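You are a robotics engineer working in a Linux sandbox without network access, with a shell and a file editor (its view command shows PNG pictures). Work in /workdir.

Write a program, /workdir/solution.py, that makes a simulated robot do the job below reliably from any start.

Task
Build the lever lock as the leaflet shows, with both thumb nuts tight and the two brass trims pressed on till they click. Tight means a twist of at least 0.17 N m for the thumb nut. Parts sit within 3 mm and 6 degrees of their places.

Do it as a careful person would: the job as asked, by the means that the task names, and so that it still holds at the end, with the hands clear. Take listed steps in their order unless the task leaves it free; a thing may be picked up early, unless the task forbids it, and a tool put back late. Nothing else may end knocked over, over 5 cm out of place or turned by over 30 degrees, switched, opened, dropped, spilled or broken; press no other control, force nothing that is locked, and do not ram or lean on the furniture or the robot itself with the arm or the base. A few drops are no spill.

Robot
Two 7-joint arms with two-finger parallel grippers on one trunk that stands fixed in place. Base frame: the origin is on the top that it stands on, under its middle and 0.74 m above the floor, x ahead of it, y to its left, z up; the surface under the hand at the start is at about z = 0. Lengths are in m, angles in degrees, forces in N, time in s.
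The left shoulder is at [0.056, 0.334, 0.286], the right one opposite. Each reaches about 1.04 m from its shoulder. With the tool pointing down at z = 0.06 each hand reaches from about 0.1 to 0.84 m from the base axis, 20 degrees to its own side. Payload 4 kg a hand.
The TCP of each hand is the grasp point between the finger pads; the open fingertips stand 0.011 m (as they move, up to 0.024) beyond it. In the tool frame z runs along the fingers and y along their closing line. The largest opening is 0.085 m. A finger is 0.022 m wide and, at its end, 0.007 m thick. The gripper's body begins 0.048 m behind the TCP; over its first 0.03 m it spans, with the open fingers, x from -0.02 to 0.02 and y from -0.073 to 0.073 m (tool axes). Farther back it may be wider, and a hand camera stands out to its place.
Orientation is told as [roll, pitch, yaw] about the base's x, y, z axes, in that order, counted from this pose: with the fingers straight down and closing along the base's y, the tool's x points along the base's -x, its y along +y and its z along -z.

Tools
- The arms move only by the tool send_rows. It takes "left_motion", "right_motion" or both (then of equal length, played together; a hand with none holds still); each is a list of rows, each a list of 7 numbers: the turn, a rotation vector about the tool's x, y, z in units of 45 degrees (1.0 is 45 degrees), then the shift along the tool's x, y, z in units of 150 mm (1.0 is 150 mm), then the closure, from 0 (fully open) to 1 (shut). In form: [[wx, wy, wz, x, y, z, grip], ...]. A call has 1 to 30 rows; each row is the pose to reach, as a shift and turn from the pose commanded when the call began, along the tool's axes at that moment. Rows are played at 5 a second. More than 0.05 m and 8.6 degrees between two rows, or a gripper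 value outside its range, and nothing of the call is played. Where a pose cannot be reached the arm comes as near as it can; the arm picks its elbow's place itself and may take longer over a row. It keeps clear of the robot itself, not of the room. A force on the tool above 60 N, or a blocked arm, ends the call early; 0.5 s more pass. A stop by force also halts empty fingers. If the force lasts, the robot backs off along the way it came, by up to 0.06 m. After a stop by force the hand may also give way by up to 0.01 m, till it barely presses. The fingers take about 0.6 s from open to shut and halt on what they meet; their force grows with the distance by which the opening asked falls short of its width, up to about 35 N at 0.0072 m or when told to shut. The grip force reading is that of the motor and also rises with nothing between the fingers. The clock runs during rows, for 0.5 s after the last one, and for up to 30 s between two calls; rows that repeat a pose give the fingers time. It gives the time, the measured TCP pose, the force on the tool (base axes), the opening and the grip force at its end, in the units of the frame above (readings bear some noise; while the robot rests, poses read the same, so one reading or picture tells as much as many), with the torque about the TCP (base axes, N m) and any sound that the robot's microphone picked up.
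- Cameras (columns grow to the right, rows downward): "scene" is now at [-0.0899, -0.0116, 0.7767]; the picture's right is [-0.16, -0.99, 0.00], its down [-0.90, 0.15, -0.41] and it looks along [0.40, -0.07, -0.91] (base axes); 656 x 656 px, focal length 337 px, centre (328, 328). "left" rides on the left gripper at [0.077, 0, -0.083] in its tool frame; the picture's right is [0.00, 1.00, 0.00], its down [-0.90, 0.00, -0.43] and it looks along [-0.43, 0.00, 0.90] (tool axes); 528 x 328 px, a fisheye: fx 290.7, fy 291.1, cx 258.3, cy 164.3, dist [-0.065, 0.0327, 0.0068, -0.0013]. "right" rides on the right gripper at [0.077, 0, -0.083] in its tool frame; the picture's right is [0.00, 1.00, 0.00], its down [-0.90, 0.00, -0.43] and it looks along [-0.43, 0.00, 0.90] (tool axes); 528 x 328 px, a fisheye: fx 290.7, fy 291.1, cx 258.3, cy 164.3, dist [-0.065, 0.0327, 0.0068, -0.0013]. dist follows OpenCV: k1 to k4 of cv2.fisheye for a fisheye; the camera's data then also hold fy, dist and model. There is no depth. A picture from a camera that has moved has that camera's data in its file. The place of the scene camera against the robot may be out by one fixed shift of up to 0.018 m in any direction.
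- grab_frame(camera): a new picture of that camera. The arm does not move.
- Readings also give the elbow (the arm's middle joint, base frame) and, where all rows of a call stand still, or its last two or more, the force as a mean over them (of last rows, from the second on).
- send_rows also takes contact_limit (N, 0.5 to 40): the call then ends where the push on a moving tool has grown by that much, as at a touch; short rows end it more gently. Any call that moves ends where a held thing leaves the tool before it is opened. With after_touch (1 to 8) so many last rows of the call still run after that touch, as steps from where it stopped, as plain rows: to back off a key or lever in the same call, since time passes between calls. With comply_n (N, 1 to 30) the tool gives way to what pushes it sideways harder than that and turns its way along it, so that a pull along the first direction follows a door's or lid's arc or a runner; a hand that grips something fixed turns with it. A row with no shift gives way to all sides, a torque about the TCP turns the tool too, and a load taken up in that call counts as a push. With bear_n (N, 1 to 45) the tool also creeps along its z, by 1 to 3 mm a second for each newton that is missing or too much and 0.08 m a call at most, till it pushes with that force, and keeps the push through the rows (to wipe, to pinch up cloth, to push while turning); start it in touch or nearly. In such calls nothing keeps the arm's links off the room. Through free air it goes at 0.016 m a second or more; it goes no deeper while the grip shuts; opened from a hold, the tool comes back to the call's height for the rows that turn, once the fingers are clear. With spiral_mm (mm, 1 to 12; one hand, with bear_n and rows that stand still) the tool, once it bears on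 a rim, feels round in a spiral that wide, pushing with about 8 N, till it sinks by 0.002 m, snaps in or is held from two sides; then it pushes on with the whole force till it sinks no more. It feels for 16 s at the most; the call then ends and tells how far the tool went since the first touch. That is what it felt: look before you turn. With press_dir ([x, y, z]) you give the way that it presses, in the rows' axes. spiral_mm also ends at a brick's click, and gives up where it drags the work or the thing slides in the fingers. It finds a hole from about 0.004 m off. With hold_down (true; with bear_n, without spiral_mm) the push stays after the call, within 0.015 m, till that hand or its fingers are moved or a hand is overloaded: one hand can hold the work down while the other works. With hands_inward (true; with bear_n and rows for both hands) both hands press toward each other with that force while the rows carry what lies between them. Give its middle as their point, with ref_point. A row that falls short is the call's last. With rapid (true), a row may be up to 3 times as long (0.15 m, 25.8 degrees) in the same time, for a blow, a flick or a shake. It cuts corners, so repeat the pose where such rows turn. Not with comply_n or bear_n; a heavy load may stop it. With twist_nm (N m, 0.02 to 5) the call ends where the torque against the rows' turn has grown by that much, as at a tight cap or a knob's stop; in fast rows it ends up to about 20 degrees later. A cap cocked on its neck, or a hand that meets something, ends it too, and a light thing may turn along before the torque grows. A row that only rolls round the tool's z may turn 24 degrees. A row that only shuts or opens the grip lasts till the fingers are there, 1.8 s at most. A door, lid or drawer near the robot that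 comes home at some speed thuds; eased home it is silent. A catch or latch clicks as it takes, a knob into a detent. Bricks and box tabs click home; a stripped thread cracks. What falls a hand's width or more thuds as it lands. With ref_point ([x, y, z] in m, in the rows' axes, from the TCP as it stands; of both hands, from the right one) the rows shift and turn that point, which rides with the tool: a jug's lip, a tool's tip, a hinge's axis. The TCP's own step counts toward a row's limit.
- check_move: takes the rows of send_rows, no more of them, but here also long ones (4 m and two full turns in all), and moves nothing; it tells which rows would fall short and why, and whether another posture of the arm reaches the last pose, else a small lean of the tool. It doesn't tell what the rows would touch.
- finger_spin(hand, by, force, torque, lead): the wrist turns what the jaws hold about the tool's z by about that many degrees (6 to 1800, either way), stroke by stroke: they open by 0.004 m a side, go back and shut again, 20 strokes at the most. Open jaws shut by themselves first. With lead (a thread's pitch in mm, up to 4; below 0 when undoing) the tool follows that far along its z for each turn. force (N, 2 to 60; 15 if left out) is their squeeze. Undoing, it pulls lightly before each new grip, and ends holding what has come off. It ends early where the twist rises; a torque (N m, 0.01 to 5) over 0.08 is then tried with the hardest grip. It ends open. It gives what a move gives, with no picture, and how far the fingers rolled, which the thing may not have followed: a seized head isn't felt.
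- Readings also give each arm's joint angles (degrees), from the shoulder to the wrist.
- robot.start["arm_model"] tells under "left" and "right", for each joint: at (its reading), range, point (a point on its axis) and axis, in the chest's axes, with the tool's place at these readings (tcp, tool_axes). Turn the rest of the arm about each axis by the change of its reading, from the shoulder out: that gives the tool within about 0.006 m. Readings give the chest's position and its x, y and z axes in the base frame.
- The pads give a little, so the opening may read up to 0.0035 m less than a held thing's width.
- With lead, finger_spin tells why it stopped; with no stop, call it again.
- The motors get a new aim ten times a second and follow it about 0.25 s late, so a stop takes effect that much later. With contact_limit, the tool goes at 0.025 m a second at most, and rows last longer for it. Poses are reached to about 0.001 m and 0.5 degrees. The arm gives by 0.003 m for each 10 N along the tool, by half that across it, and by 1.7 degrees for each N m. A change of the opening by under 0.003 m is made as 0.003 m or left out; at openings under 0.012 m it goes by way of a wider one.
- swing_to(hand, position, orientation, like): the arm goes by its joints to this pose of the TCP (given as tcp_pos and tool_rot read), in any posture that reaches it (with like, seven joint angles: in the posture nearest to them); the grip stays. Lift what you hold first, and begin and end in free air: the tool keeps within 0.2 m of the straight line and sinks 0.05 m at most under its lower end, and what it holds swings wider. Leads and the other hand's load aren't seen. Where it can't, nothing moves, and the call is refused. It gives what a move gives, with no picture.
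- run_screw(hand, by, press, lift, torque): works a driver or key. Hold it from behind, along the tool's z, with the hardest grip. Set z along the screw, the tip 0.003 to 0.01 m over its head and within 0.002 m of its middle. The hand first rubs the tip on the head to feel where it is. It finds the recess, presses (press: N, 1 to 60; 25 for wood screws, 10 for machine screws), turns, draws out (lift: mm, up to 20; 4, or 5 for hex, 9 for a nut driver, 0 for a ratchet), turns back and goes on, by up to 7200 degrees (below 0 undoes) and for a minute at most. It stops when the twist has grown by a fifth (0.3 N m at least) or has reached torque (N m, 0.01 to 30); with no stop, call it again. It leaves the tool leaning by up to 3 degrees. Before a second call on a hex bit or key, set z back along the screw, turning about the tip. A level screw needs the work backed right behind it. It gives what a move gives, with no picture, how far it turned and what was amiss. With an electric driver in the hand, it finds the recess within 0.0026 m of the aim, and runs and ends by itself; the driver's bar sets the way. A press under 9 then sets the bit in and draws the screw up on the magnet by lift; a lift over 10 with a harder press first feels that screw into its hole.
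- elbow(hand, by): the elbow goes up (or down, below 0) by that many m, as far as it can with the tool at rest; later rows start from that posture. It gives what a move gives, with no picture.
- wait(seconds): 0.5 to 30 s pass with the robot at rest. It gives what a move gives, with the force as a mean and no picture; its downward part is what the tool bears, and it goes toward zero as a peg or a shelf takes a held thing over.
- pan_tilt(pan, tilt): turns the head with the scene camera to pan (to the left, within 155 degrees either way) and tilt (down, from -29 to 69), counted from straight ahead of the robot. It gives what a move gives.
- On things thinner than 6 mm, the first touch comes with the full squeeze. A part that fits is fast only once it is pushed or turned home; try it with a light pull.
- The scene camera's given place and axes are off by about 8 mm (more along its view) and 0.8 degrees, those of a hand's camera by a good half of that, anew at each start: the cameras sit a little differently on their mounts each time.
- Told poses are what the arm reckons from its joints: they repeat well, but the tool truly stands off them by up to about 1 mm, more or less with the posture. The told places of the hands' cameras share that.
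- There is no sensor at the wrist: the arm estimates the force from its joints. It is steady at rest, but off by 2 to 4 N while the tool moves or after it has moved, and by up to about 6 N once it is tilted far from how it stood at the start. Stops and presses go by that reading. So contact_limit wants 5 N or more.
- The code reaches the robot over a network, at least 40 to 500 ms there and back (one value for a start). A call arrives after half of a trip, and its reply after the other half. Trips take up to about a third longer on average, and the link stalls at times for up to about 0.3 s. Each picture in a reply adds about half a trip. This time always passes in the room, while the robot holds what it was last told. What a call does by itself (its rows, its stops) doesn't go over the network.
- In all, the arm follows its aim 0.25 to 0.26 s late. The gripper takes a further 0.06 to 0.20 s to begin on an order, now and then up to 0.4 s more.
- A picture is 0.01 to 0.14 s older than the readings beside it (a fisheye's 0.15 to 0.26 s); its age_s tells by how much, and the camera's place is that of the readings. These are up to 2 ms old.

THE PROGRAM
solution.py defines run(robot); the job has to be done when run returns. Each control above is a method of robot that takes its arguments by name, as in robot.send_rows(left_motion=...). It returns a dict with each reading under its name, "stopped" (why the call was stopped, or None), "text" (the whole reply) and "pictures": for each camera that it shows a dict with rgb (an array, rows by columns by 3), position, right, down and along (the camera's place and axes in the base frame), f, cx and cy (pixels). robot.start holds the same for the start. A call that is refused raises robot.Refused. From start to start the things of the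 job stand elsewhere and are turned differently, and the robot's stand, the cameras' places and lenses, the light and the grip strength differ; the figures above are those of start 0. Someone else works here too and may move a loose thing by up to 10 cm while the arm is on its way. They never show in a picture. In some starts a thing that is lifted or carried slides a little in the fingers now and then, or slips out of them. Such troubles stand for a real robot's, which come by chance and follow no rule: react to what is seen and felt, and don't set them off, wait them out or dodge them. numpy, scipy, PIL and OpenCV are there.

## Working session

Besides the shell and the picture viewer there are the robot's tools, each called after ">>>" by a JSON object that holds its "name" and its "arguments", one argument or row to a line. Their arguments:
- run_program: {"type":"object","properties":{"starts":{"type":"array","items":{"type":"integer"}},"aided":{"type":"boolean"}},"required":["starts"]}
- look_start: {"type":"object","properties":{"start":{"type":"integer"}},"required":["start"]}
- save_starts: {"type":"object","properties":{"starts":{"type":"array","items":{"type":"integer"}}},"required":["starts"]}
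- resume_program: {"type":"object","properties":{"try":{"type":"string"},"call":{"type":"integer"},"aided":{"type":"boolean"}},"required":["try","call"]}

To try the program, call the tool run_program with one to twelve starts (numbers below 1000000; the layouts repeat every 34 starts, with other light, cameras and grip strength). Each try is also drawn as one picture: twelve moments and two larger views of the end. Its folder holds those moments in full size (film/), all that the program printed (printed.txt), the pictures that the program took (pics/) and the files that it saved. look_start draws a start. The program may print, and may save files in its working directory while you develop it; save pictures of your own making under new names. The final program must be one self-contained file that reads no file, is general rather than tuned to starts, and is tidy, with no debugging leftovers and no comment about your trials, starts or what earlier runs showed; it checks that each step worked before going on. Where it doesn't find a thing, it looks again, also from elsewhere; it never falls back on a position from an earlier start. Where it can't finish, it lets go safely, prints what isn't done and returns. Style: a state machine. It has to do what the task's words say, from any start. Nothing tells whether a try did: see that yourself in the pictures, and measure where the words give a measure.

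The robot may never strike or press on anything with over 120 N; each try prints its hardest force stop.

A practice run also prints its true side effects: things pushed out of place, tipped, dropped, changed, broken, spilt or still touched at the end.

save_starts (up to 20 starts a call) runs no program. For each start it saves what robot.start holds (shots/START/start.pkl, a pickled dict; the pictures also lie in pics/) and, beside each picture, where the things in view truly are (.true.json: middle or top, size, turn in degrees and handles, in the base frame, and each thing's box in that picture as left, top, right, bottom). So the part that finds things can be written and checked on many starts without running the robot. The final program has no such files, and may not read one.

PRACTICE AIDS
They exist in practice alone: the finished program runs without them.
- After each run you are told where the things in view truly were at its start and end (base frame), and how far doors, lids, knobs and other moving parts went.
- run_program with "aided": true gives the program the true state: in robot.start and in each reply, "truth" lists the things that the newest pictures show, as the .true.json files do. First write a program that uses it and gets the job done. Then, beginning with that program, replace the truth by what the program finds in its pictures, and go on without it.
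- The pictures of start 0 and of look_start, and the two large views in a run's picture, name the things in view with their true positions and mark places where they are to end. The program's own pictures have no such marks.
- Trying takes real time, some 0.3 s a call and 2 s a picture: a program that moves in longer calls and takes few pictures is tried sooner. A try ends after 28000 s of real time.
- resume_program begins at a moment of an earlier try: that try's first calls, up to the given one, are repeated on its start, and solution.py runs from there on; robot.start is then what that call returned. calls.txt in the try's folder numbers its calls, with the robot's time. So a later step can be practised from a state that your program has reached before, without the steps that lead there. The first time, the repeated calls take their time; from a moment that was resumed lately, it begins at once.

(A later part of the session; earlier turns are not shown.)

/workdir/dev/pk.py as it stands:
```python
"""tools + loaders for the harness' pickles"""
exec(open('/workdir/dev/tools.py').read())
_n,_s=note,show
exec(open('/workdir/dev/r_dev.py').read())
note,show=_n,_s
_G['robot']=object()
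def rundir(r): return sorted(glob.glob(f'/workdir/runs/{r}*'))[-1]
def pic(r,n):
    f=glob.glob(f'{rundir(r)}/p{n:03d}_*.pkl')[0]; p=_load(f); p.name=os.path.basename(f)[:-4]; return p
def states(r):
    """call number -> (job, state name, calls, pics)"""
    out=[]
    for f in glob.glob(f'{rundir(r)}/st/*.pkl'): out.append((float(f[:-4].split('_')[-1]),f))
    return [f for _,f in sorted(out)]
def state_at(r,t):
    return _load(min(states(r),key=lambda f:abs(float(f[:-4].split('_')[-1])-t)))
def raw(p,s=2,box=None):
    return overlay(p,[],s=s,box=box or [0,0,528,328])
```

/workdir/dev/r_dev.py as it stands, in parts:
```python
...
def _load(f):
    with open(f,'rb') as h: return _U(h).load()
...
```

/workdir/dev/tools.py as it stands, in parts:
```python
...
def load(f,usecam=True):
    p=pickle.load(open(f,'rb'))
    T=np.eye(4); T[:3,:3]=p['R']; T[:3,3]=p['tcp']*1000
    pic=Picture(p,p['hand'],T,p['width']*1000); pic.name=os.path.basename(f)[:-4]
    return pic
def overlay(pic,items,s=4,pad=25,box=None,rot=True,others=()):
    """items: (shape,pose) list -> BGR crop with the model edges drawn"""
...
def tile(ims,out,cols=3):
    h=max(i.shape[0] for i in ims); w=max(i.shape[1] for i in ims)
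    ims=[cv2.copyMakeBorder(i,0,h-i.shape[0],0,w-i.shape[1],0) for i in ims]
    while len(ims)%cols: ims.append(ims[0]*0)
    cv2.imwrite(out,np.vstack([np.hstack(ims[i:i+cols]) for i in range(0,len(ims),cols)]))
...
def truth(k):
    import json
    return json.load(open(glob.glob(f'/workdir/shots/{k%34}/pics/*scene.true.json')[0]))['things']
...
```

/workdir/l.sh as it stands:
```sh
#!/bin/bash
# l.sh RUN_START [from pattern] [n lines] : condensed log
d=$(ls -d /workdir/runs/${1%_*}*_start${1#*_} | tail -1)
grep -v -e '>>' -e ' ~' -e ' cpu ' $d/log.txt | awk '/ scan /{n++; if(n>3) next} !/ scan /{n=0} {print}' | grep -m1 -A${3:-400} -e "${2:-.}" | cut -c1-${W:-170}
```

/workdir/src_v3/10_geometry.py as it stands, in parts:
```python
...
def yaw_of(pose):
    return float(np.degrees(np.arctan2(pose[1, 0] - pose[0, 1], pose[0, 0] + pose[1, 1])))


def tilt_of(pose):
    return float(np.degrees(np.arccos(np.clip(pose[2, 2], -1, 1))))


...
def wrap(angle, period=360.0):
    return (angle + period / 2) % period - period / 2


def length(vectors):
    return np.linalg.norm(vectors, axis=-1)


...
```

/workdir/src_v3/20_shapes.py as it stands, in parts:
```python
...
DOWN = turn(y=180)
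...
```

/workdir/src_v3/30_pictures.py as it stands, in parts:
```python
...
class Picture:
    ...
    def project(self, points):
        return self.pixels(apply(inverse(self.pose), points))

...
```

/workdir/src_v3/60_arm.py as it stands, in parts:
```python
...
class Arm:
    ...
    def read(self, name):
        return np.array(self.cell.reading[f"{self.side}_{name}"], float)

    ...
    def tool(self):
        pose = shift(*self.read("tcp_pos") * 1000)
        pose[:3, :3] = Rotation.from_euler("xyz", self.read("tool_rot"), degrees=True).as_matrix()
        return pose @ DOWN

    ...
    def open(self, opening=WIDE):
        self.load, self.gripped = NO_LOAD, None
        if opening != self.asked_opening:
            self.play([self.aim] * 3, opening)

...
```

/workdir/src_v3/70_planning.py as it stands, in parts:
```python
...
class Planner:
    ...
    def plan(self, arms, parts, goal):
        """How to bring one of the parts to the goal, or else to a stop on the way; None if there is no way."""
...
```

```bash
cd /workdir && W=260 ./l.sh 027_191 "INJECT clear" 70; echo; cat runs/027_start191/printed.txt | tail -20 | cut -c1-250
```

```text
489 918s INJECT clear plate mid [132.06 10.90 81.06]
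491 922s TROUBLE carry it slipped out of the left hand
500 936s identify [0.28 0.50]
500 936s examined 0.50 [300.84 255.47 34.58] [-3.10 -2.67 -23.77] 19.56 [135.53 19.79]
500 936s plan clear plate left 4.35 False 19.56 0.00 2.35 0.79 41.20 0.00
505 957s close look 0.39 [0.13 -0.09 0.05] [-0.11 0.00 0.30] 2
509 968s down [-0.37 -0.51 4.46] 51.20 51.20
509 968s closed 51.20 41.20
509 968s TROUBLE grasp the fingers met something beside it
517 980s identify [0.42 0.93]
517 980s examined 0.93 [299.43 253.01 38.99] [-1.34 -2.32 4.41] 22.17 [137.31 23.31]
517 980s plan clear plate left 4.76 False 22.17 0.00 2.76 0.97 41.20 0.00
521 998s close look 0.97 [0.00 -0.02 0.00] [0.15 -0.00 -0.37] 2
524 1008s down [0.28 -0.03 -0.50] 51.20 51.20
525 1010s closed 42.00 41.20 [0.30 -0.30 0.00]
538 1032s REFUSED swing_to swing_to was refused: it found no way there; nothing moved {'hand': 'left', 'position': [0.264, 0.066, 0.086], 'orientation': [13.078, 3.139, -177.406], 'like': [13.853, 27.793, -42.549, 136.203, -125.955, -16.272, 75.415]}
539 1032s TROUBLE carry swing_to was refused: it found no way there; nothing moved
542 1038s REFUSED swing_to swing_to was refused: it found no way there; nothing moved {'hand': 'left', 'position': [0.279, 0.065, 0.088], 'orientation': [14.782, 3.695, -161.473], 'like': [28.591, 22.986, -24.562, 137.278, -130.689, -9.717, 63.869]}
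543 1038s TROUBLE carry swing_to was refused: it found no way there; nothing moved
545 1042s REFUSED swing_to swing_to was refused: it found no way there; nothing moved {'hand': 'left', 'position': [0.28, 0.073, 0.086], 'orientation': [13.562, 3.614, -155.88], 'like': [31.879, 22.615, -21.236, 137.455, -132.128, -10.619, 59.28]}
546 1042s TROUBLE carry swing_to was refused: it found no way there; nothing moved
548 1046s REFUSED swing_to swing_to was refused: it found no way there; nothing moved {'hand': 'left', 'position': [0.278, 0.088, 0.083], 'orientation': [11.101, 3.663, -148.526], 'like': [40.2, 21.513, -11.721, 137.621, -146.738, -11.588, 66.103]}
549 1046s TROUBLE carry swing_to was refused: it found no way there; nothing moved
551 1049s REFUSED swing_to swing_to was refused: it found no way there; nothing moved {'hand': 'left', 'position': [0.279, 0.097, 0.081], 'orientation': [9.601, 4.388, -145.106], 'like': [50.543, 21.129, 0.696, 137.685, -164.027, -11.655, 80.175]}
552 1049s TROUBLE carry swing_to was refused: it found no way there; nothing moved
554 1052s REFUSED swing_to swing_to was refused: it found no way there; nothing moved {'hand': 'left', 'position': [0.282, 0.099, 0.081], 'orientation': [9.603, 4.653, -142.511], 'like': [49.521, 21.277, -0.673, 137.583, -158.496, -12.152, 72.088]}
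555 1052s TROUBLE carry swing_to was refused: it found no way there; nothing moved
557 1056s REFUSED swing_to swing_to was refused: it found no way there; nothing moved {'hand': 'left', 'position': [0.283, 0.099, 0.082], 'orientation': [10.029, 4.386, -140.254], 'like': [49.037, 21.007, -1.091, 137.512, -157.584, -12.317, 69.078]}
558 1056s TROUBLE carry swing_to was refused: it found no way there; nothing moved
560 1059s REFUSED swing_to swing_to was refused: it found no way there; nothing moved {'hand': 'left', 'position': [0.303, 0.095, 0.09], 'orientation': [13.66, 5.298, -136.859], 'like': [57.511, 20.328, 10.466, 137.771, -168.025, -8.816, 77.756]}
561 1059s TROUBLE carry swing_to was refused: it found no way there; nothing moved
563 1062s REFUSED swing_to swing_to was refused: it found no way there; nothing moved {'hand': 'left', 'position': [0.3, 0.092, 0.091], 'orientation': [13.523, 4.518, -136.238], 'like': [55.203, 20.082, 7.219, 137.535, -164.753, -9.508, 73.309]}
564 1062s TROUBLE carry swing_to was refused: it found no way there; nothing moved
574 1081s REFUSED swing_to swing_to was refused: it found no way there; nothing moved {'hand': 'left', 'position': [0.257, 0.063, 0.086], 'orientation': [13.653, -1.473, -150.505], 'like': [19.532, 26.16, -39.026, 137.417, -120.5, -15.221, 39.666]}
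575 1081s TROUBLE carry swing_to was refused: it found no way there; nothing moved
575 1081s TROUBLE recover too many tries to get over troubles

latch bolt: it slipped out of the left hand
dead bolt: it slipped out of the left hand
red lever: it slipped out of the left hand
purple lever: it slipped out of the left hand
clear plate: it slipped out of the left hand
clear plate: the fingers met something beside it
clear plate: swing_to was refused: it found no way there; nothing moved
clear plate: swing_to was refused: it found no way there; nothing moved
clear plate: swing_to was refused: it found no way there; nothing moved
clear plate: swing_to was refused: it found no way there; nothing moved
clear plate: swing_to was refused: it found no way there; nothing moved
clear plate: swing_to was refused: it found no way there; nothing moved
clear plate: swing_to was refused: it found no way there; nothing moved
clear plate: swing_to was refused: it found no way there; nothing moved
clear plate: swing_to was refused: it found no way there; nothing moved
clear plate: swing_to was refused: it found no way there; nothing moved
clear plate: too many tries to get over troubles
Not done: clear plate, thumb nut, thumb nut, oval trim, round trim, key, knob
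```

```bash
cd /workdir && for s in 174 181 187 188 189 190 191 192 193 194 195 196; do echo "== $s $(tail -1 runs/027_start$s/log.txt | cut -c1-100)"; grep -e TROUBLE -e INJECT -e "left the tool" runs/027_start$s/log.txt | cut -c1-130 | awk '{$1="";print}' | uniq -c -f1 | cut -c4-; done
```

```text
== 174 912 2016s >> finish 20
   1  234s INJECT snib mid [-103.51 20.18 67.40]
   1  237s TROUBLE carry it slipped out of the left hand
   1  479s INJECT blue lever high [83.20 132.98 62.76]
   1  482s TROUBLE carry it slipped out of the left hand
   1  534s TROUBLE approach the left arm cannot make way
   1  707s INJECT sleeve high [151.94 -32.97 57.55]
   1  710s TROUBLE carry it slipped out of the right hand
   1  973s INJECT thumb nut mid [-173.68 40.28 36.50]
   1  977s TROUBLE carry it slipped out of the right hand
   1  1709s INJECT key case [-22.32 -33.71 104.80]
   1  1713s TROUBLE carry it slipped out of the left hand
   3  1751s TROUBLE grasp the fingers did not close on it
== 181 322 691s >> examine 3
   1  432s INJECT follower case [25.92 1.41 69.37]
   1  435s TROUBLE carry it slipped out of the left hand
== 187 389 816s >> give_up 1
   2  71s TROUBLE approach swing_to was refused: it found no way there; nothing moved
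   1  274s INJECT latch bolt mid [-130.43 -37.48 65.55]
   1  278s TROUBLE carry it slipped out of the left hand
   1  816s TROUBLE release too many tries to take it anew
== 188 879 1958s >> finish 20
   1  141s INJECT spring mid [119.91 163.11 36.10]
   1  144s TROUBLE carry it slipped out of the right hand
   1  249s !! swing_to stopped (right hand): the held thing left the tool; the commanded pose is now the measured one []
   1  249s TROUBLE carry it slipped out of the right hand
   1  499s INJECT dead bolt lift [-202.67 -135.20 32.60]
   1  502s TROUBLE carry it slipped out of the right hand
   1  696s INJECT green lever case [-27.38 -8.41 73.32]
   1  699s TROUBLE carry it slipped out of the left hand
   1  729s !! send_rows stopped in row 3 (left hand): the held thing left the tool; the commanded pose is now the measured one []
   1  729s TROUBLE carry it slipped out of the left hand
   2  890s TROUBLE approach swing_to was refused: it found no way there; nothing moved
   1  1063s INJECT key barrel case [-22.47 -34.28 71.70]
   1  1067s TROUBLE carry it slipped out of the right hand
   1  1685s !! swing_to stopped (right hand): the held thing left the tool; the commanded pose is now the measured one []
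   1  1685s TROUBLE carry it slipped out of the right hand
   1  1833s !! send_rows stopped in row 3 (right hand): the held thing left the tool; the commanded pose is now the measured one ['h
== 189 1348 3186s >> finish 20
   1  309s INJECT follower mid [88.78 45.79 75.24]
   1  312s TROUBLE carry it slipped out of the left hand
   1  579s INJECT yellow lever mid [-63.69 69.88 60.17]
   1  583s TROUBLE carry it slipped out of the left hand
   1  710s !! swing_to stopped (left hand): the held thing left the tool; the commanded pose is now the measured one []
   1  710s TROUBLE carry it slipped out of the left hand
   1  942s INJECT sleeve case [60.14 12.64 83.45]
   1  946s TROUBLE carry it slipped out of the right hand
   1  1442s INJECT thumb nut high [-63.17 -218.01 52.31]
   1  1446s TROUBLE carry it slipped out of the left hand
   4  1645s TROUBLE screw it did not run down tight
   1  2610s !! send_rows stopped in row 2 (left hand): the held thing left the tool; the commanded pose is now the measured one []
   1  2660s !! send_rows stopped in row 2 (right hand): the held thing left the tool; the commanded pose is now the measured one ['
   1  2759s INJECT knob high [181.29 -81.18 119.70]
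   1  2762s TROUBLE carry it slipped out of the left hand
   2  2842s TROUBLE approach the right hand does not reach there
== 190 953 1965s >> finish 20
   1  240s INJECT snib mid [17.66 -60.36 67.00]
   1  244s TROUBLE carry it slipped out of the left hand
   1  455s INJECT blue lever mid [41.27 83.48 60.24]
   1  458s TROUBLE carry it slipped out of the left hand
   1  550s TROUBLE grasp the fingers did not close on it
   1  844s INJECT sleeve mid [166.97 0.70 45.15]
   1  847s TROUBLE carry it slipped out of the left hand
   1  1161s INJECT thumb nut case [-56.31 -39.97 76.50]
   1  1165s TROUBLE carry it slipped out of the right hand
   1  1810s INJECT key lift [195.22 165.95 64.20]
   1  1814s INJECT failed 4.80
   1  1827s !! swing_to stopped (left hand): the held thing left the tool; the commanded pose is now the measured one []
   1  1827s TROUBLE carry it slipped out of the left hand
== 191 575 1081s >> give_up 13
   1  136s INJECT latch bolt lift [-179.01 28.99 28.79]
   1  139s TROUBLE carry it slipped out of the left hand
   1  351s !! swing_to stopped (left hand): the held thing left the tool; the commanded pose is now the measured one []
   1  351s TROUBLE carry it slipped out of the left hand
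   1  434s INJECT red lever high [9.34 190.71 62.76]
   1  437s TROUBLE carry it slipped out of the left hand
   1  633s INJECT purple lever mid [-17.98 64.82 60.67]
   1  636s TROUBLE carry it slipped out of the left hand
   1  918s INJECT clear plate mid [132.06 10.90 81.06]
   1  922s TROUBLE carry it slipped out of the left hand
   1  968s TROUBLE grasp the fingers met something beside it
  10  1032s TROUBLE carry swing_to was refused: it found no way there; nothing moved
   1  1081s TROUBLE recover too many tries to get over troubles
== 192 963 2064s >> finish 20
   1  96s INJECT spring high [-191.00 -81.00 51.09]
   1  100s TROUBLE carry it slipped out of the left hand
   1  360s INJECT dead bolt case [-45.22 -8.68 69.82]
   1  363s TROUBLE carry it slipped out of the left hand
   1  423s TROUBLE grasp the fingers did not close on it
   1  573s INJECT green lever mid [-105.50 110.49 59.20]
   1  576s TROUBLE carry it slipped out of the left hand
   1  1049s INJECT key barrel lift [-134.00 -38.76 31.00]
   1  1053s TROUBLE carry it slipped out of the left hand
   1  1690s INJECT oval trim lift [-295.06 -132.11 23.95]
   1  1694s TROUBLE carry it slipped out of the left hand
== 193 174 422s >> give_up 3
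   1  358s INJECT follower case [25.11 1.37 69.29]
   1  362s TROUBLE carry it slipped out of the left hand
   1  422s TROUBLE choose too many tries to find a way to take it
== 194 1104 2494s >> give_up 14
   1  202s INJECT snib high [-139.49 77.40 55.00]
   1  205s TROUBLE carry it slipped out of the left hand
   1  493s INJECT blue lever high [88.65 117.97 63.22]
   1  496s TROUBLE carry it slipped out of the left hand
   1  692s INJECT sleeve mid [16.20 2.80 83.45]
   1  696s TROUBLE carry it slipped out of the right hand
   1  770s TROUBLE grasp the fingers did not close on it
   1  1142s INJECT thumb nut mid [-177.27 2.15 36.50]
   1  1146s TROUBLE carry it slipped out of the right hand
   1  1178s !! swing_to stopped (right hand): the held thing left the tool; the commanded pose is now the measured one []
   1  1178s TROUBLE carry it slipped out of the right hand
   1  1233s !! send_rows stopped in row 26 (right hand): the held thing left the tool; the commanded pose is now the measured one []
   3  1235s TROUBLE screw it did not run down tight
   1  1527s !! send_rows stopped in row 19 (left hand): the held thing left the tool; the commanded pose is now the measured one []
   5  1529s TROUBLE screw it did not run down tight
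   1  2252s !! send_rows stopped in row 19 (left hand): the held thing left the tool; the commanded pose is now the measured one []
   3  2254s TROUBLE screw it did not run down tight
   1  2494s TROUBLE recover too many tries to get over troubles
== 195 352 669s >> examine 9
   1  159s INJECT latch bolt mid [-92.92 36.59 65.92]
   1  162s TROUBLE carry it slipped out of the right hand
   1  474s INJECT red lever lift [-10.94 183.86 38.66]
   1  478s TROUBLE carry it slipped out of the left hand
   1  663s INJECT purple lever mid [-14.65 58.85 61.00]
   1  666s TROUBLE carry it slipped out of the left hand
== 196 343 656s >> release 7
   1  147s INJECT spring mid [-2.63 92.98 65.97]
   1  150s TROUBLE carry it slipped out of the left hand
   1  486s INJECT dead bolt high [-403.50 33.08 57.71]
   1  490s TROUBLE carry it slipped out of the left hand
```

```bash
cd /workdir && for s in 174 181 187 188 189 190 191 192 193 194 195 196; do d=runs/027_start$s; echo "$s first $(stat -c %y $d/p001* | cut -c12-19) last $(stat -c %y $d/log.txt | cut -c12-19) $(tail -1 $d/log.txt | cut -c1-60)"; done; ls runs/027_start181 | grep -v -e '^p0' -e '^o0'; du -sh runs; df -h /workdir | tail -1; free -g; nproc
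```

```text
174 first 05:43:48 last 06:43:51 912 2016s >> finish 20
181 first 05:43:49 last 06:02:02 322 691s >> examine 3
187 first 05:44:42 last 06:20:30 389 816s >> give_up 1
188 first 05:43:50 last 06:42:39 879 1958s >> finish 20
189 first 05:44:49 last 07:05:08 1348 3186s >> finish 20
190 first 05:45:02 last 06:43:07 953 1965s >> finish 20
191 first 05:43:48 last 06:25:10 575 1081s >> give_up 13
192 first 05:45:12 last 06:46:21 963 2064s >> finish 20
193 first 05:44:04 last 05:56:27 174 422s >> give_up 3
194 first 05:45:34 last 06:54:29 1104 2494s >> give_up 14
195 first 05:45:34 last 06:02:07 352 669s >> examine 9
196 first 05:45:35 last 06:02:21 343 656s >> release 7
aims.txt
log.txt
pics
printed.txt
solution.py
st
text.txt
31G	runs
/dev/vda        252G   32G   50G  40% /
               total        used        free      shared  buff/cache   available
Mem:               3           0           3           0           0           3
Swap:              0           0           0
2
```

```bash
cd /workdir && W=200 ./l.sh 027_194 "INJECT thumb" 75; grep -A12 -m1 "left the tool.*" runs/027_start194/log.txt | head -0
```

```text
617 1142s INJECT thumb nut mid [-177.27 2.15 36.50]
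619 1146s TROUBLE carry it slipped out of the right hand
627 1157s identify [0.83 0.89]
627 1157s examined 0.89 [232.69 -5.05 6.32] [0.16 0.18 -0.20] 0.00 [138.07 0.09]
627 1157s plan thumb nut right 0.01 True 0.00 0.00 0.00 0.00 23.40 0.00
631 1166s close look 0.87 [-0.08 -0.01 0.00] [-0.00 0.00 0.08] 2
634 1172s down [-0.10 -0.05 0.10] 33.40 33.10
635 1173s closed 22.70 23.40 [-0.70 0.80 -1.90]
639 1178s !! swing_to stopped (right hand): the held thing left the tool; the commanded pose is now the measured one []
639 1178s TROUBLE carry it slipped out of the right hand
647 1190s identify [0.02 0.54 0.80]
647 1190s examined 0.80 [234.52 19.24 4.83] [-29.91 30.03 -1.70] 6.34 [146.36 6.69]
647 1190s plan thumb nut right 0.61 True 1.38 5.00 0.19 0.42 23.40 0.00
651 1198s close look 0.81 [-0.16 -0.24 0.03] [0.00 0.00 0.03] 2
654 1205s down [-0.46 0.66 -0.29] 33.40 33.50
655 1206s closed 23.10 23.40 [0.50 0.30 -0.50]
664 1217s held [0.93 0.75 0.71 0.65]
664 1217s align 0.36 [-0.03 -0.15 -0.28] held 0.93 [0.16 -0.05 -0.57] [-0.10 -0.06 0.20]
667 1223s insert [0.40 0.22 8.99] [0.10 -1.60 -4.40]
669 1233s !! send_rows stopped in row 26 (right hand): the held thing left the tool; the commanded pose is now the measured one []
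670 1235s TROUBLE screw it did not run down tight
679 1247s identify [0.46 0.71]
679 1247s examined 0.71 [354.78 -47.34 56.07] [0.90 0.09 -9.97] 8.43 [1.46 8.44]
679 1247s plan thumb nut right 0.80 True 3.44 5.00 0.38 0.42 23.40 0.00
683 1253s close look 0.86 [0.42 -0.06 -0.06] [0.00 -0.00 0.03] 2
686 1260s down [0.18 -0.04 -0.05] 33.40 33.50
687 1262s closed 23.10 23.40 [-1.30 0.80 -2.00]
693 1269s held [0.94 0.75 0.74 0.70]
693 1269s align 0.36 [0.32 -0.07 0.01] held 0.94 [0.24 -0.03 -0.58] [-0.08 0.18 0.23]
696 1276s insert [0.69 1.12 0.52] [1.40 0.40 0.60]
712 1385s TROUBLE screw it did not run down tight
723 1403s identify [0.77 0.73]
723 1403s examined 0.77 [354.22 -47.45 57.34] [0.08 -0.23 -0.00] 0.00 [0.40 0.55]
723 1403s plan thumb nut left 0.03 True 0.00 0.00 0.02 0.02 23.40 0.00
728 1415s close look 0.82 [-0.33 0.99 -0.00] [0.00 -0.00 0.05] 2
731 1422s down [-0.16 0.19 -0.53] 33.40 33.10
732 1423s closed 23.10 23.40 [-0.20 -2.00 3.10]
738 1429s held [1.00 0.78 0.79 0.73]
738 1429s align 0.45 [-0.03 0.50 0.15] held 1.00 [0.10 0.12 0.41] [0.03 0.45 0.07]
741 1435s insert [-0.06 0.42 9.66] [2.40 -1.10 0.40]
743 1436s held [0.81 0.78 0.77 0.69]
743 1436s align 0.45 [-0.16 0.63 0.13] held 0.81 [-0.11 -0.07 0.20] [0.02 0.38 0.13]
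746 1442s insert [-0.48 -0.12 9.23] [1.30 -1.70 0.70]
748 1443s held [0.80 0.69 0.75 0.70]
748 1443s align 0.45 [0.02 0.71 0.21] held 0.80 [-0.05 0.05 0.03] [0.01 0.01 0.06]
751 1450s insert [-0.17 0.42 8.90] [2.00 -2.20 -0.40]
754 1462s TROUBLE screw it did not run down tight
766 1483s identify [0.45 0.73]
766 1483s examined 0.73 [354.78 -46.88 55.38] [1.94 -0.93 -10.62] 4.71 [2.10 4.87]
766 1483s plan thumb nut left 1.09 True 4.71 0.00 0.47 0.02 23.40 0.00
771 1497s close look 0.88 [-0.57 0.16 0.05] [-0.00 0.00 -0.02] 2
774 1503s down [0.16 -0.09 -0.89] 33.40 33.50
775 1505s closed 23.10 23.40 [0.90 -2.70 2.60]
781 1512s held [1.00 0.77 0.73 0.72]
781 1512s align 0.45 [-0.20 0.79 -0.05] held 1.00 [0.65 -0.16 -0.53] [0.00 0.41 0.03]
784 1518s insert [-0.18 0.20 8.60] [1.50 0.30 -0.20]
786 1527s !! send_rows stopped in row 19 (left hand): the held thing left the tool; the commanded pose is now the measured one []
787 1529s TROUBLE screw it did not run down tight
796 1544s identify [0.44 0.66]
796 1544s examined 0.66 [354.51 -48.41 56.56] [1.13 -1.55 -8.66] 9.24 [1.37 9.39]
796 1544s plan thumb nut left 0.83 True 4.30 5.00 0.40 0.43 23.40 0.00
802 1559s close look 0.84 [-0.09 0.28 0.05] [0.02 -0.02 0.19] 2
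805 1566s down [-0.03 0.04 0.07] 33.40 33.50
806 1568s closed 23.10 23.40 [2.20 -0.90 0.10]
812 1575s held [1.02 0.72 0.75 0.70]
812 1575s align 0.42 [0.12 0.78 0.04] held 1.02 [0.40 -0.13 -0.50] [-0.14 -0.34 0.10]
815 1583s insert [1.03 -0.68 1.76] [3.90 -1.40 1.00]
835 1720s TROUBLE screw it did not run down tight
845 1737s identify [0.76 0.66]
845 1737s examined 0.76 [353.35 -47.24 56.70] [-0.37 -0.31 0.00] 0.00 [0.73 0.75]
845 1737s plan thumb nut right 0.01 True 0.00 0.00 0.00 0.00 23.40 0.00
849 1749s close look 0.87 [0.21 -1.35 0.00] [-0.00 -0.00 0.07] 2
852 1756s down [-0.06 -0.03 0.22] 33.40 33.50
853 1757s closed 23.10 23.40 [1.00 -0.30 0.90]
859 1764s held [0.96 0.71 0.75 0.69]
859 1764s align 0.36 [0.28 0.15 -0.15] held 0.96 [-0.16 -0.03 0.26] [0.13 0.39 -0.00]
```

```bash
cd /workdir && ls runs/027_start194/ | grep -e '^o' | tr '\n' ' ' | cut -c1-3000 | fold -w 200 | tail -9; cat dev/tools.py | head -60; cat m.py
```

```text
o008_align.jpg o009_inspect.jpg o011_align.jpg o012_inspect.jpg o016_examine.jpg o017_approach.jpg o019_examine.jpg o020_approach.jpg o021_align.jpg o022_inspect.jpg o024_align.jpg o025_inspect.jpg o0
27_align.jpg o028_inspect.jpg o030_align.jpg o031_inspect.jpg o034_examine.jpg o035_approach.jpg o036_align.jpg o037_inspect.jpg o039_align.jpg o040_inspect.jpg o042_align.jpg o043_inspect.jpg o045_al
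ign.jpg o046_inspect.jpg o049_examine.jpg o050_approach.jpg o052_examine.jpg o053_approach.jpg o055_examine.jpg o056_approach.jpg o058_examine.jpg o059_approach.jpg o061_examine.jpg o062_approach.jpg 
o063_align.jpg o064_inspect.jpg o066_align.jpg o067_inspect.jpg o069_align.jpg o070_inspect.jpg o072_align.jpg o073_inspect.jpg o076_examine.jpg o077_approach.jpg o079_examine.jpg o080_approach.jpg o0
81_align.jpg o083_examine.jpg o084_approach.jpg o085_align.jpg o087_examine.jpg o088_approach.jpg o089_align.jpg o090_align.jpg o091_align.jpg o093_examine.jpg o094_approach.jpg o095_align.jpg o097_ex
amine.jpg o098_approach.jpg o099_align.jpg o101_examine.jpg o102_approach.jpg o103_align.jpg o105_examine.jpg o106_approach.jpg o107_align.jpg o109_examine.jpg o110_approach.jpg o111_align.jpg o112_al
ign.jpg o114_examine.jpg o115_approach.jpg o116_align.jpg o118_examine.jpg o119_approach.jpg o120_align.jpg o122_examine.jpg o123_approach.jpg o124_align.jpg o126_examine.jpg o127_approach.jpg o128_al
ign.jpg 
import sys, os, glob, pickle, time
sys.path.insert(0,'/workdir/dev')
for _f in sorted(glob.glob('/workdir/src/[1-8]*.py')):
    exec(compile(open(_f).read(),_f,'exec'))
np.set_printoptions(precision=2,suppress=True,linewidth=200)
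def load(f,usecam=True):
    p=pickle.load(open(f,'rb'))
    T=np.eye(4); T[:3,:3]=p['R']; T[:3,3]=p['tcp']*1000
    pic=Picture(p,p['hand'],T,p['width']*1000); pic.name=os.path.basename(f)[:-4]
    return pic
def overlay(pic,items,s=4,pad=25,box=None,rot=True,others=()):
    """items: (shape,pose) list -> BGR crop with the model edges drawn"""
    uvs=[]
    for sh,T in items:
        idx,_=pic.visible(sh,T,[o for o in list(items)+list(others) if o[0] is not sh])
        uvs.append(pic.project(apply(T,sh.points[idx])))
    if box is None:
        a=np.concatenate(uvs); c=(a.min(0)+a.max(0))/2 if len(a) else np.array([260,160])
        if np.ndim(pad): h=np.array(pad)
        else: h=(a.max(0)-a.min(0))/2+pad
        box=[*np.round(c-h).astype(int),*(np.round(c-h).astype(int)+np.round(2*h).astype(int))]
    M=np.array([[s,0,-box[0]*s+(s-1)/2],[0,s,-box[1]*s+(s-1)/2]],float)
    im=cv2.warpAffine(np.ascontiguousarray(pic.rgb[:,:,::-1]),M,(int((box[2]-box[0])*s),int((box[3]-box[1])*s)),flags=cv2.INTER_CUBIC)
    for k,uv in enumerate(uvs):
        for q in uv@M[:,:2].T+M[:,2]:
            cv2.circle(im,tuple(np.round(q*16).astype(int)),10,[(0,255,0),(255,0,255),(0,0,255),(255,255,0)][k%4],-1,cv2.LINE_AA,4)
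    if rot: im=cv2.rotate(im,cv2.ROTATE_180)
    cv2.putText(im,getattr(pic,'name',''),(3,14),0,0.5,(0,255,255),1)
    return im
def tile(ims,out,cols=3):
    h=max(i.shape[0] for i in ims); w=max(i.shape[1] for i in ims)
    ims=[cv2.copyMakeBorder(i,0,h-i.shape[0],0,w-i.shape[1],0) for i in ims]
    while len(ims)%cols: ims.append(ims[0]*0)
    cv2.imwrite(out,np.vstack([np.hstack(ims[i:i+cols]) for i in range(0,len(ims),cols)]))
def rectify(pic,T,x0,x1,y0,y1,res=0.1,grid=5):
    u,v=np.meshgrid(np.arange(x0,x1,res),np.arange(y1,y0,-res))
    m=pic.project(apply(T,np.stack([u,v,0*u],-1))).astype(np.float32)
    im=cv2.remap(np.ascontiguousarray(pic.rgb[:,:,::-1]),m[...,0],m[...,1],cv2.INTER_CUBIC)
    if grid:
        for x in range(int(np.ceil(x0/grid)*grid),int(x1)+1,grid):
            for y in range(int(np.ceil(y0/grid)*grid),int(y1)+1,grid):
                cv2.circle(im,(round((x-x0)/res),round((y1-y)/res)),3 if x==0 and y==0 else 1,(0,0,255) if x%10==0 and y%10==0 else (0,255,0),-1)
            if x%10==0: cv2.putText(im,str(x),(round((x-x0)/res)-8,im.shape[0]-3),0,0.4,(255,255,0),1)
        for y in range(int(np.ceil(y0/10)*10),int(y1)+1,10): cv2.putText(im,str(y),(1,round((y1-y)/res)+4),0,0.4,(255,255,0),1)
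    cv2.putText(im,getattr(pic,'name',''),(30,14),0,0.5,(0,255,255),1)
    return im
def mount(x): return shift(77,0,-83)@nudge(x)@shift(-77,0,83)@MOUNT0
MOUNT0=np.eye(4); MOUNT0[:3,:3]=np.array([[0,1,0],[-.9026,0,-.4305],[-.4305,0,.9026]]).T; MOUNT0[:3,3]=[77,0,-83]
def survey(k):
    f=sorted(glob.glob(f'/workdir/runs/*_start{k}/survey.pkl'))[-1]; d=pickle.load(open(f,'rb')); pics=[]
    for q in d['pics']:
        p=Picture.__new__(Picture); p.__dict__.update(q); p.image=p.rgb.astype(np.float32)
        p.balls=NO_LOAD; p.tints={}; p.fingers=[(FINGER,pose) for pose in finger_poses(p.tool,p.opening)]; p.pose=p.tool@d['mounts'][p.camera]; pics.append(p)
    return pics,d['case']
def truth(k):
    import json
    return json.load(open(glob.glob(f'/workdir/shots/{k%34}/pics/*scene.true.json')[0]))['things']
SURVEYS=[0,2,4,33,35,37]+list(range(39,67))
NAMES={'latch bolt':LATCH,'latch spring':SPRING,'latch follower':FOLLOWER,'snib slide':SNIB,'dead bolt':DEAD_BOLT,'key barrel':BARREL,'spacer sleeve':SLEEVE,'clear lock plate':COVER,'spindle knob':KNOB,'lever key':KEY,'thumb nut':NUT,'knob rose':ROUND_TRIM,**{l.name+' plate':l for l in LEVERS}}
def true_poses(k,things=None):
import sys,cv2,numpy as np
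# m.py cols scale files... -> v/m.png
cols,s=int(sys.argv[1]),float(sys.argv[2]); ims=[]
for f in sys.argv[3:]:
    i=cv2.imread(f); i=cv2.resize(i,None,fx=s,fy=s,interpolation=cv2.INTER_AREA if s<1 else cv2.INTER_CUBIC); cv2.putText(i,f[-28:],(3,14),0,0.5,(0,255,255),1); ims.append(i)
h=max(i.shape[0] for i in ims); w=max(i.shape[1] for i in ims)
ims=[cv2.copyMakeBorder(i,0,h-i.shape[0],0,w-i.shape[1],0) for i in ims]
while len(ims)%cols: ims.append(ims[0]*0)
cv2.imwrite('/workdir/v/m.png',np.vstack([np.hstack(ims[i:i+cols]) for i in range(0,len(ims),cols)]))
```

```bash
cd /workdir && cat > /tmp/a.py <<'E'
exec(open('/workdir/dev/pk.py').read())
R='027_start194'
ims=[]
def crop(p,pt,h=(45,35),s=4):
    c=p.project(np.array(pt,float)); return overlay(p,[],s=s,box=[int(c[0]-h[0]),int(c[1]-h[1]),int(c[0]+h[0]),int(c[1]+h[1])])
for n,pt in ((75,(232,-5,6)),(76,(232,-5,6)),(77,(232,-5,6)),(78,(234,19,6)),(79,(234,19,6)),(80,(234,19,6)),(82,(354,-47,56)),(83,(354,-47,56)),(84,(354,-47,56)),(86,(354,-47,56)),(87,(354,-47,56)),(88,(354,-47,56))):
    ims.append(crop(pic(R,n),pt))
tile(ims,'/workdir/v/m.png',3)
E
OMP_NUM_THREADS=1 python /tmp/a.py
```

```text
(no output)
```

View /workdir/v/m.png

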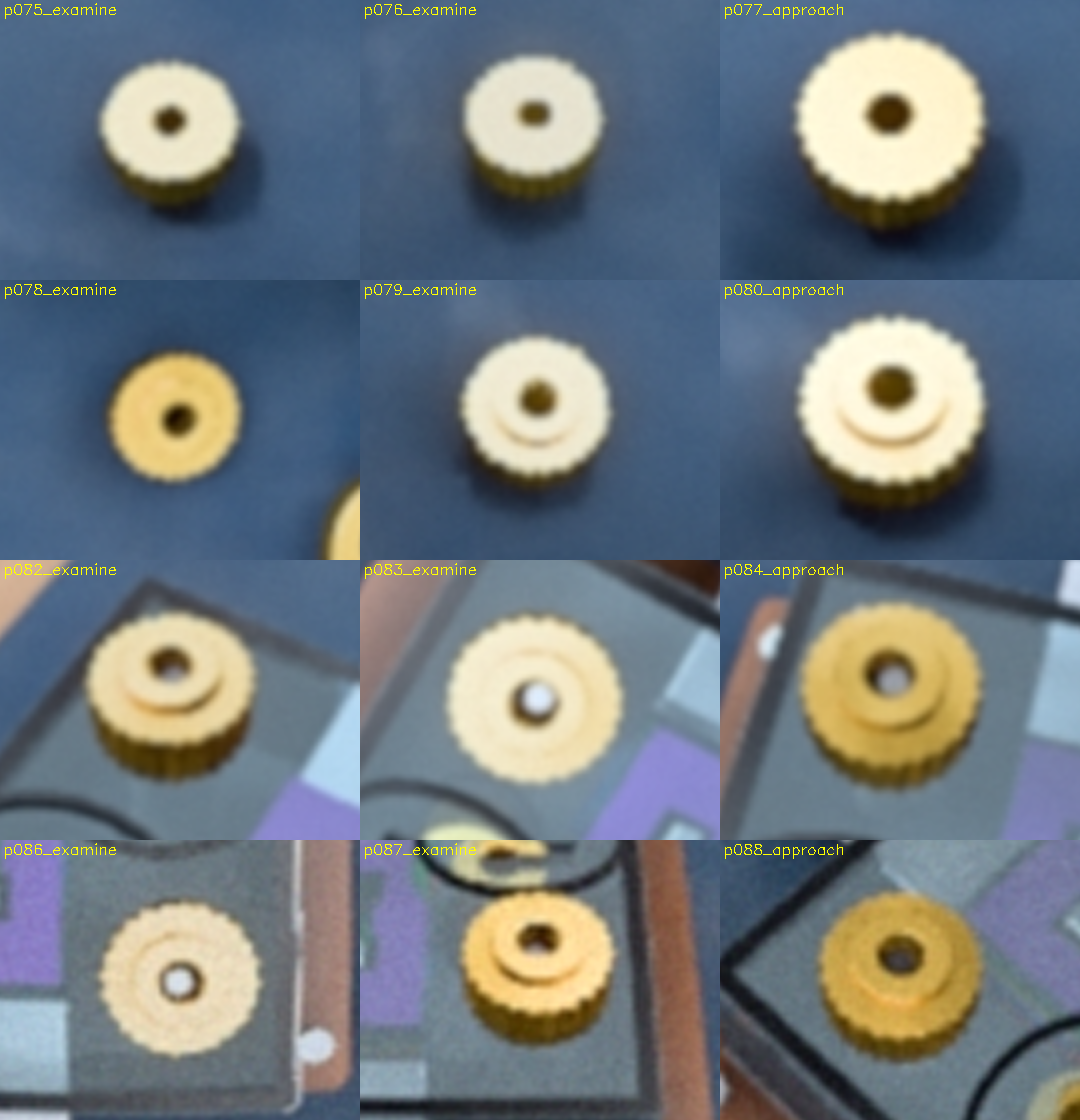

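```bash
cd /workdir && dmesg 2>/dev/null | tail -5 | cut -c1-250; cat runs/027_start181/printed.txt | tail -3; echo; grep -c "left the tool" runs/026_*/log.txt | tr '\n' ' '; echo; W=230 ./l.sh 027_188 "plan knob" 30; echo; W=230 ./l.sh 027_189 "plan knob" 50
```

```text
follower: it slipped out of the left hand

runs/026_start136/log.txt:2 runs/026_start137/log.txt:0 runs/026_start138/log.txt:1 runs/026_start139/log.txt:1 runs/026_start141/log.txt:0 runs/026_start143/log.txt:2 runs/026_start144/log.txt:1 runs/026_start145/log.txt:0 runs/026_start146/log.txt:0 runs/026_start148/log.txt:0 runs/026_start150/log.txt:0 runs/026_start152/log.txt:0 
834 1885s plan knob right 0.04 True 0.00 0.00 0.03 0.01 36 0.00
838 1892s close look 0.79 [-0.37 0.85 0.00] [0.00 -0.00 -2.93] 0
841 1900s down [-0.17 0.15 -0.27] 46 46.40
842 1902s closed 35.70 36 [-1.50 0.20 1.60]
857 1922s gauge [0.00 0.30 9.10 0.71 7.21 0.23 9.62 0.25 8.80 0.45 8.01 1.18 2.28 0.12 10.54 0.43] 8.73
870 1939s held [0.79 0.55 0.49 0.37]
870 1939s align 0.47 [0.13 0.17 0.81] held 0.79 [1.19 -0.06 -1.47] [-0.28 -0.02 0.00]
873 1950s insert [-0.49 0.16 -0.04] [-3.00 -0.90 5.90]
879 1958s sits 1.51 [-0.03 -0.01 -0.45] [-0.15 -0.09 0.37]

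1169 2721s plan knob left 2.30 True 10.00 10.00 1.41 0.89 36 0.00
1172 2729s close look 0.79 [-0.58 0.50 0.00] [0.00 -0.00 3.50] 0
1175 2736s down [-0.24 0.40 -0.42] 46 46.50
1176 2738s closed 35.70 36 [1.90 -2.20 -1.30]
1191 2757s gauge [0.00 0.30 3.83 0.47 5.47 0.33 2.39 0.36 26.86 0.19 -3.76 0.14 5.77 0.25 2.54 1.33] 2.86
1192 2759s INJECT knob high [181.29 -81.18 119.70]
1194 2762s TROUBLE carry it slipped out of the left hand
1202 2773s identify [0.05 0.23 0.44 0.40 0.25 0.34]
1202 2773s examined 0.44 [176.80 356.07 12.02] [-35.28 148.37 -21.99] 76.35 [118.54 81.61]
1212 2821s identify [0.65 0.74]
1212 2821s examined 0.74 [181.06 356.10 10.44] [-0.13 -0.19 -1.57] 76.49 [115.32 79.08]
1212 2821s plan knob right 16.11 True 52.19 28.00 7.05 4.91 36 0.00
1213 2842s TROUBLE approach the right hand does not reach there
1214 2844s plan knob right 16.11 True 52.19 28.00 7.05 4.91 36 0.00
1214 2844s TROUBLE approach the right hand does not reach there
1216 2865s plan knob left 19.37 True 52.19 28.00 5.52 5.70 36 0.00
1221 2888s close look 0.25 [-0.34 0.09 -0.98] [0.09 0.06 -0.03] 2
1225 2902s scan 55 53 []
1232 2922s identify [0.61 0.74]
1232 2922s examined 0.74 [181.19 356.51 9.11] [-0.28 0.39 -2.88] 76.47 [115.77 78.44]
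1232 2922s plan knob left 13.77 False 47.53 42.00 10.71 6.40 36 166.00
1238 2965s close look 0.38 [0.05 0.59 1.41] [0.02 0.01 -0.01] 2
1241 2974s down [-0.20 0.16 0.42] 39 38.90
1242 2975s closed 35.20 36 [-1.30 -1.60 -0.30]
1258 3003s insert [0.35 0.19 -0.94] [0.30 0.10 3.60]
1271 3022s identify [0.47 0.82]
1271 3022s examined 0.82 [292.68 224.39 34.27] [9.59 5.42 -0.93] 179.66 [139.08 179.68]
1271 3022s plan knob left 15.13 False 55.91 48.00 8.03 4.35 36 76.00
1277 3056s close look 0.86 [0.14 -0.11 -0.00] [0.00 0.00 0.44] 2
1280 3064s down [0.01 -0.29 0.02] 46 46.00
1281 3066s closed 35.70 36 [3.30 1.20 1.20]
1295 3090s insert [-0.10 0.28 1.05] [2.30 -0.20 -0.70]
1307 3110s identify [0.80 0.86]
1307 3110s examined 0.86 [282.73 218.59 11.96] [-0.35 -0.38 0.10] 76.00 [150.12 86.51]
1307 3110s plan knob left 9.97 True 49.19 28.00 5.00 3.67 36 0.00
1312 3125s close look 0.79 [0.11 -0.16 0.45] [0.80 -0.00 -0.20] 2
1315 3133s down [0.65 0.25 0.03] 46 46.00
1316 3135s closed 35.70 36 [1.90 0.90 0.00]
1327 3148s gauge [0.00 0.30 13.86 0.67 14.01 0.64 13.93 0.44 13.79 1.50 13.71 1.50] 13.82
1339 3167s held [0.65 0.40 0.31 0.40]
1339 3167s align 0.44 [-0.07 0.06 0.70] held 0.65 [0.14 -0.06 0.26] [0.22 -0.47 -0.12]
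1342 3178s insert [0.17 0.24 -1.20] [1.60 2.70 0.00]
1348 3186s sits 1.03 [0.21 0.85 -0.39] [0.02 -0.06 -0.23]
```

```bash
cd /workdir && sed -n 60,80p dev/tools.py; cat dev/t_knob.py | head -40; python - <<'E'
import json,glob
for k in (18,19,9):
    t=json.load(open(glob.glob(f'/workdir/shots/{k}/pics/*scene.true.json')[0]))['things']
    print([x for x in t if 'knob' in x['name']])
E
grep -h "gauge \[" runs/02[67]_*/log.txt | cut -c1-200; grep "left the tool" runs/026_*/log.txt | cut -c1-150
```

```text
def true_poses(k,things=None):
    out=[]
    for t in things or truth(k):
        if t['name'] not in NAMES: print('unknown',t); continue
        K=NAMES[t['name']]
        out.append((K,planar(*np.array(t['centre'])*1000,t['yaw'])@turn(y=0 if K is SPRING else t["tilt"])@shift(*-K.middle),t['tilt']))
    return out

def room_of(k,C):
    s=pickle.load(open(f'/workdir/shots/{k%34}/start.pkl','rb'))
    return Room(C,[Limb(s['arm_model'][h],np.array(s['chest position'])) for h in ('left','right')])

def note(*a): pass
def show(*a): pass
exec(open('/workdir/dev/pk.py').read())
DATA=[]
for s in (1,3,6,11,12,18,25,28):
    D=_load(f'runs/025_start{s}/knob.pkl')
    for c in range(3):
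        G=[d for d in D if d['what']=='hand' and d['cycle']==c]
        if G: DATA.append((s,c,G))
def est(p,pose,half,z0=0):
    S=SP[half]
    pose=fit([p],KNOB_HEAD,pose,[1,1,1,0.5,0.5,0],others=[])
    head=[(KNOB_HEAD,pose)]
    fits=[fit([p],S,pose@turn(z=y),[1,1,1,0,0,8],others=head,reaches=(2,1.4,1,1,1,1)) for y in range(0,90,10)]
    a=[agreement(p,S,f,head) for f in fits]
    return fits[np.argmax(a)],max(a)
SP={h:Shape(block(-h,h,-h,h,0,34.6),spacing=0.4) for h in (3.5,3.7,3.9,4.0)}
if __name__=='__main__':
  for half in (3.5,3.7,3.9):
    print('half',half); allm=[];alle=[];ag=[]
    for s,c,G in DATA:
        E=[];A=[]
        for d in G:
            f,a=est(d['pic'],d['pose'],half); E.append(wrap(yaw_of(f)-d['true']['yaw'],90)); A.append(a)
        view=wrap(yaw_of(G[0]['pic'].tool@DOWN)-G[0]['true']['yaw'],90)
        if half==3.9: print(s,c,'view %.0f'%view,np.round(E,1),np.round(A,2))
        allm.append(np.median(E)); alle+=E; ag+=A
    print('single',np.percentile(np.abs(alle),[50,80,90,95,100]),'median',np.percentile(np.abs(allm),[50,90,100]),np.mean(ag))
[{'name': 'spindle knob', 'centre': [0.548, -0.426, 0.034], 'size': [0.036, 0.036, 0.068], 'yaw': 27.0, 'tilt': 0, 'foot_top_z': [0.0, 0.068], 'box': [424, 275, 436, 291]}]
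[{'name': 'spindle knob', 'centre': [0.213, 0.21, 0.034], 'size': [0.036, 0.036, 0.068], 'yaw': -85.0, 'tilt': 0, 'foot_top_z': [0.0, 0.068], 'box': [359, 359, 371, 372]}]
[{'name': 'spindle knob', 'centre': [0.679, 0.023, 0.034], 'size': [0.036, 0.036, 0.068], 'yaw': -160.0, 'tilt': 180, 'foot_top_z': [0.0, 0.068], 'box': [290, 225, 302, 246]}]
722 1499s gauge [0.00 0.30 -1.93 1.50 -2.45 0.79 -2.20 0.28] -1.95
680 1474s gauge [0.00 0.30 -6.68 1.50 -7.05 1.50 -7.11 1.50] -6.94
707 1490s gauge [0.00 0.30 -2.40 0.40 -7.25 0.23 -24.81 0.16 -4.17 0.20 -4.52 0.36 -19.49 0.13 -9.02 0.10] -3.87
707 1687s gauge [0.00 0.30 -4.07 0.65 -1.86 0.68 -3.56 0.24 -1.05 0.49 0.34 1.15 -4.09 0.56 -4.18 0.15] -1.81
709 1581s gauge [0.00 0.30 4.39 1.50 0.35 0.99 -0.60 0.85 6.15 0.92] 4.15
694 1496s gauge [0.00 0.30 -4.41 0.28 1.63 0.62 2.16 0.77 2.12 0.59 -42.35 0.18 2.05 1.03 0.17 0.20] 1.74
755 1652s gauge [0.00 0.30 -6.52 0.61 -11.22 0.24 -14.15 0.69 -7.58 0.24 -5.14 0.19 -4.70 0.66 -7.01 0.86] -6.38
730 1653s gauge [0.00 0.30 -1.54 1.50 -2.02 1.49 -1.90 1.33] -1.73
890 1982s gauge [0.00 0.30 -1.20 1.00 -0.88 1.40 -2.80 0.75 -1.60 1.18] -1.35
857 1922s gauge [0.00 0.30 9.10 0.71 7.21 0.23 9.62 0.25 8.80 0.45 8.01 1.18 2.28 0.12 10.54 0.43] 8.73
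1191 2757s gauge [0.00 0.30 3.83 0.47 5.47 0.33 2.39 0.36 26.86 0.19 -3.76 0.14 5.77 0.25 2.54 1.33] 2.86
1327 3148s gauge [0.00 0.30 13.86 0.67 14.01 0.64 13.93 0.44 13.79 1.50 13.71 1.50] 13.82
933 1934s gauge [0.00 0.30 9.46 0.40 7.75 1.18 7.48 0.99] 7.85
947 2036s gauge [0.00 0.30 -2.99 1.50 -1.57 1.50 -2.77 0.87] -2.33
runs/026_start136/log.txt:154 364s !! swing_to stopped (right hand): the held thing left the tool; the commanded pose is now the measured one []
runs/026_start136/log.txt:420 812s !! swing_to stopped (right hand): the held thing left the tool; the commanded pose is now the measured one []
runs/026_start138/log.txt:610 1335s !! send_rows stopped in row 4 (left hand): the held thing left the tool; the commanded pose is now the measured on
runs/026_start139/log.txt:635 1399s !! send_rows stopped in row 3 (left hand): the held thing left the tool; the commanded pose is now the measured on
runs/026_start143/log.txt:125 297s !! swing_to stopped (left hand): the held thing left the tool; the commanded pose is now the measured one []
runs/026_start143/log.txt:387 748s !! swing_to stopped (left hand): the held thing left the tool; the commanded pose is now the measured one []
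runs/026_start144/log.txt:655 1588s !! send_rows stopped in row 5 (left hand): the held thing left the tool; the commanded pose is now the measured on
```

```bash
cd /workdir && cat > /tmp/a.py <<'E'
exec(open('/workdir/dev/pk.py').read())
import re
for d in sorted(glob.glob('runs/02[67]_*')):
    L=open(d+'/log.txt').read().split('\n'); R=os.path.basename(d); k=int(R.split('start')[1])
    for l in L:
        if 'gauge [' in l:
            t=float(l.split()[1][:-1]); g=float(l.split()[-1])
            fs=[f for f in states(R) if t-40<float(f[:-4].split('_')[-1])<=t+1]
            for f in fs:
                try: job,name,_,_=_load(f)
                except Exception as e: continue
                if name=='gauge':
                    pose=job.plan.take.tool@job.plan.held
                    tr=[x for x in truth(k) if x['name']=='spindle knob'][0]
                    print(R,'take yaw %.1f tilt %.0f'%(yaw_of(pose),tilt_of(pose)),'gauge',g,'-> %.1f'%wrap(yaw_of(pose)+g,90),'true %.1f'%wrap(tr['yaw'],90),'tilt',tr['tilt'],'moved %.0f'%length(pose[:2,3]-np.array(tr['centre'][:2])*1000),'closing vs spindle %.0f'%wrap(yaw_of(job.plan.take.tool@DOWN)-yaw_of(pose),90), 'lean %.0f %.0f'%(180-tilt_of(job.plan.take.tool),180-tilt_of(job.plan.put.tool)))
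E
OMP_NUM_THREADS=1 python /tmp/a.py 2>&1 | tail -20; ls runs/027_start188 | grep -v -e '^[op][0-9]'; cat runs/027_start188/*.json 2>/dev/null | head -5
```

```text
026_start138 take yaw -90.0 tilt 0 gauge -1.95 -> -2.0 true -1.0 tilt 0 moved 0 closing vs spindle -15 lean 0 0
026_start139 take yaw -132.9 tilt 0 gauge -6.94 -> 40.2 true 39.0 tilt 0 moved 1 closing vs spindle -45 lean 0 0
026_start141 take yaw -121.8 tilt 0 gauge -3.87 -> -35.7 true -36.0 tilt 0 moved 0 closing vs spindle -45 lean 0 0
026_start144 take yaw -45.6 tilt 0 gauge -1.81 -> 42.6 true 44.0 tilt 0 moved 1 closing vs spindle 45 lean 0 0
026_start145 take yaw 0.4 tilt 76 gauge 4.15 -> 4.5 true 20.0 tilt 180 moved 97 closing vs spindle -0 lean 56 20
026_start146 take yaw 179.9 tilt 0 gauge 1.74 -> 1.7 true 1.0 tilt 0 moved 1 closing vs spindle -45 lean 5 5
026_start150 take yaw -114.9 tilt 0 gauge -6.38 -> -31.3 true -32.0 tilt 0 moved 1 closing vs spindle -45 lean 0 0
026_start152 take yaw -71.5 tilt 0 gauge -1.73 -> 16.8 true 16.0 tilt 0 moved 1 closing vs spindle -45 lean 0 0
027_start174 take yaw -132.6 tilt 0 gauge -1.35 -> -44.0 true -45.0 tilt 0 moved 0 closing vs spindle -45 lean 0 0
027_start188 take yaw -161.9 tilt 0 gauge 8.73 -> 26.8 true 27.0 tilt 0 moved 1 closing vs spindle -45 lean 0 0
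027_start189 take yaw -177.7 tilt 0 gauge 2.86 -> 5.1 true 5.0 tilt 0 moved 1 closing vs spindle -45 lean 10 10
027_start189 take yaw 134.0 tilt 76 gauge 13.82 -> -32.2 true 5.0 tilt 0 moved 49 closing vs spindle 10 lean 49 28
027_start190 take yaw 172.5 tilt 0 gauge 7.85 -> 0.3 true 0.0 tilt 0 moved 1 closing vs spindle -45 lean 0 0
027_start192 take yaw -87.9 tilt 0 gauge -2.33 -> -0.2 true 1.0 tilt 0 moved 1 closing vs spindle -45 lean 0 0
aims.txt
calls.txt
film
film.png
log.txt
pics
printed.txt
solution.py
st
text.txt
```

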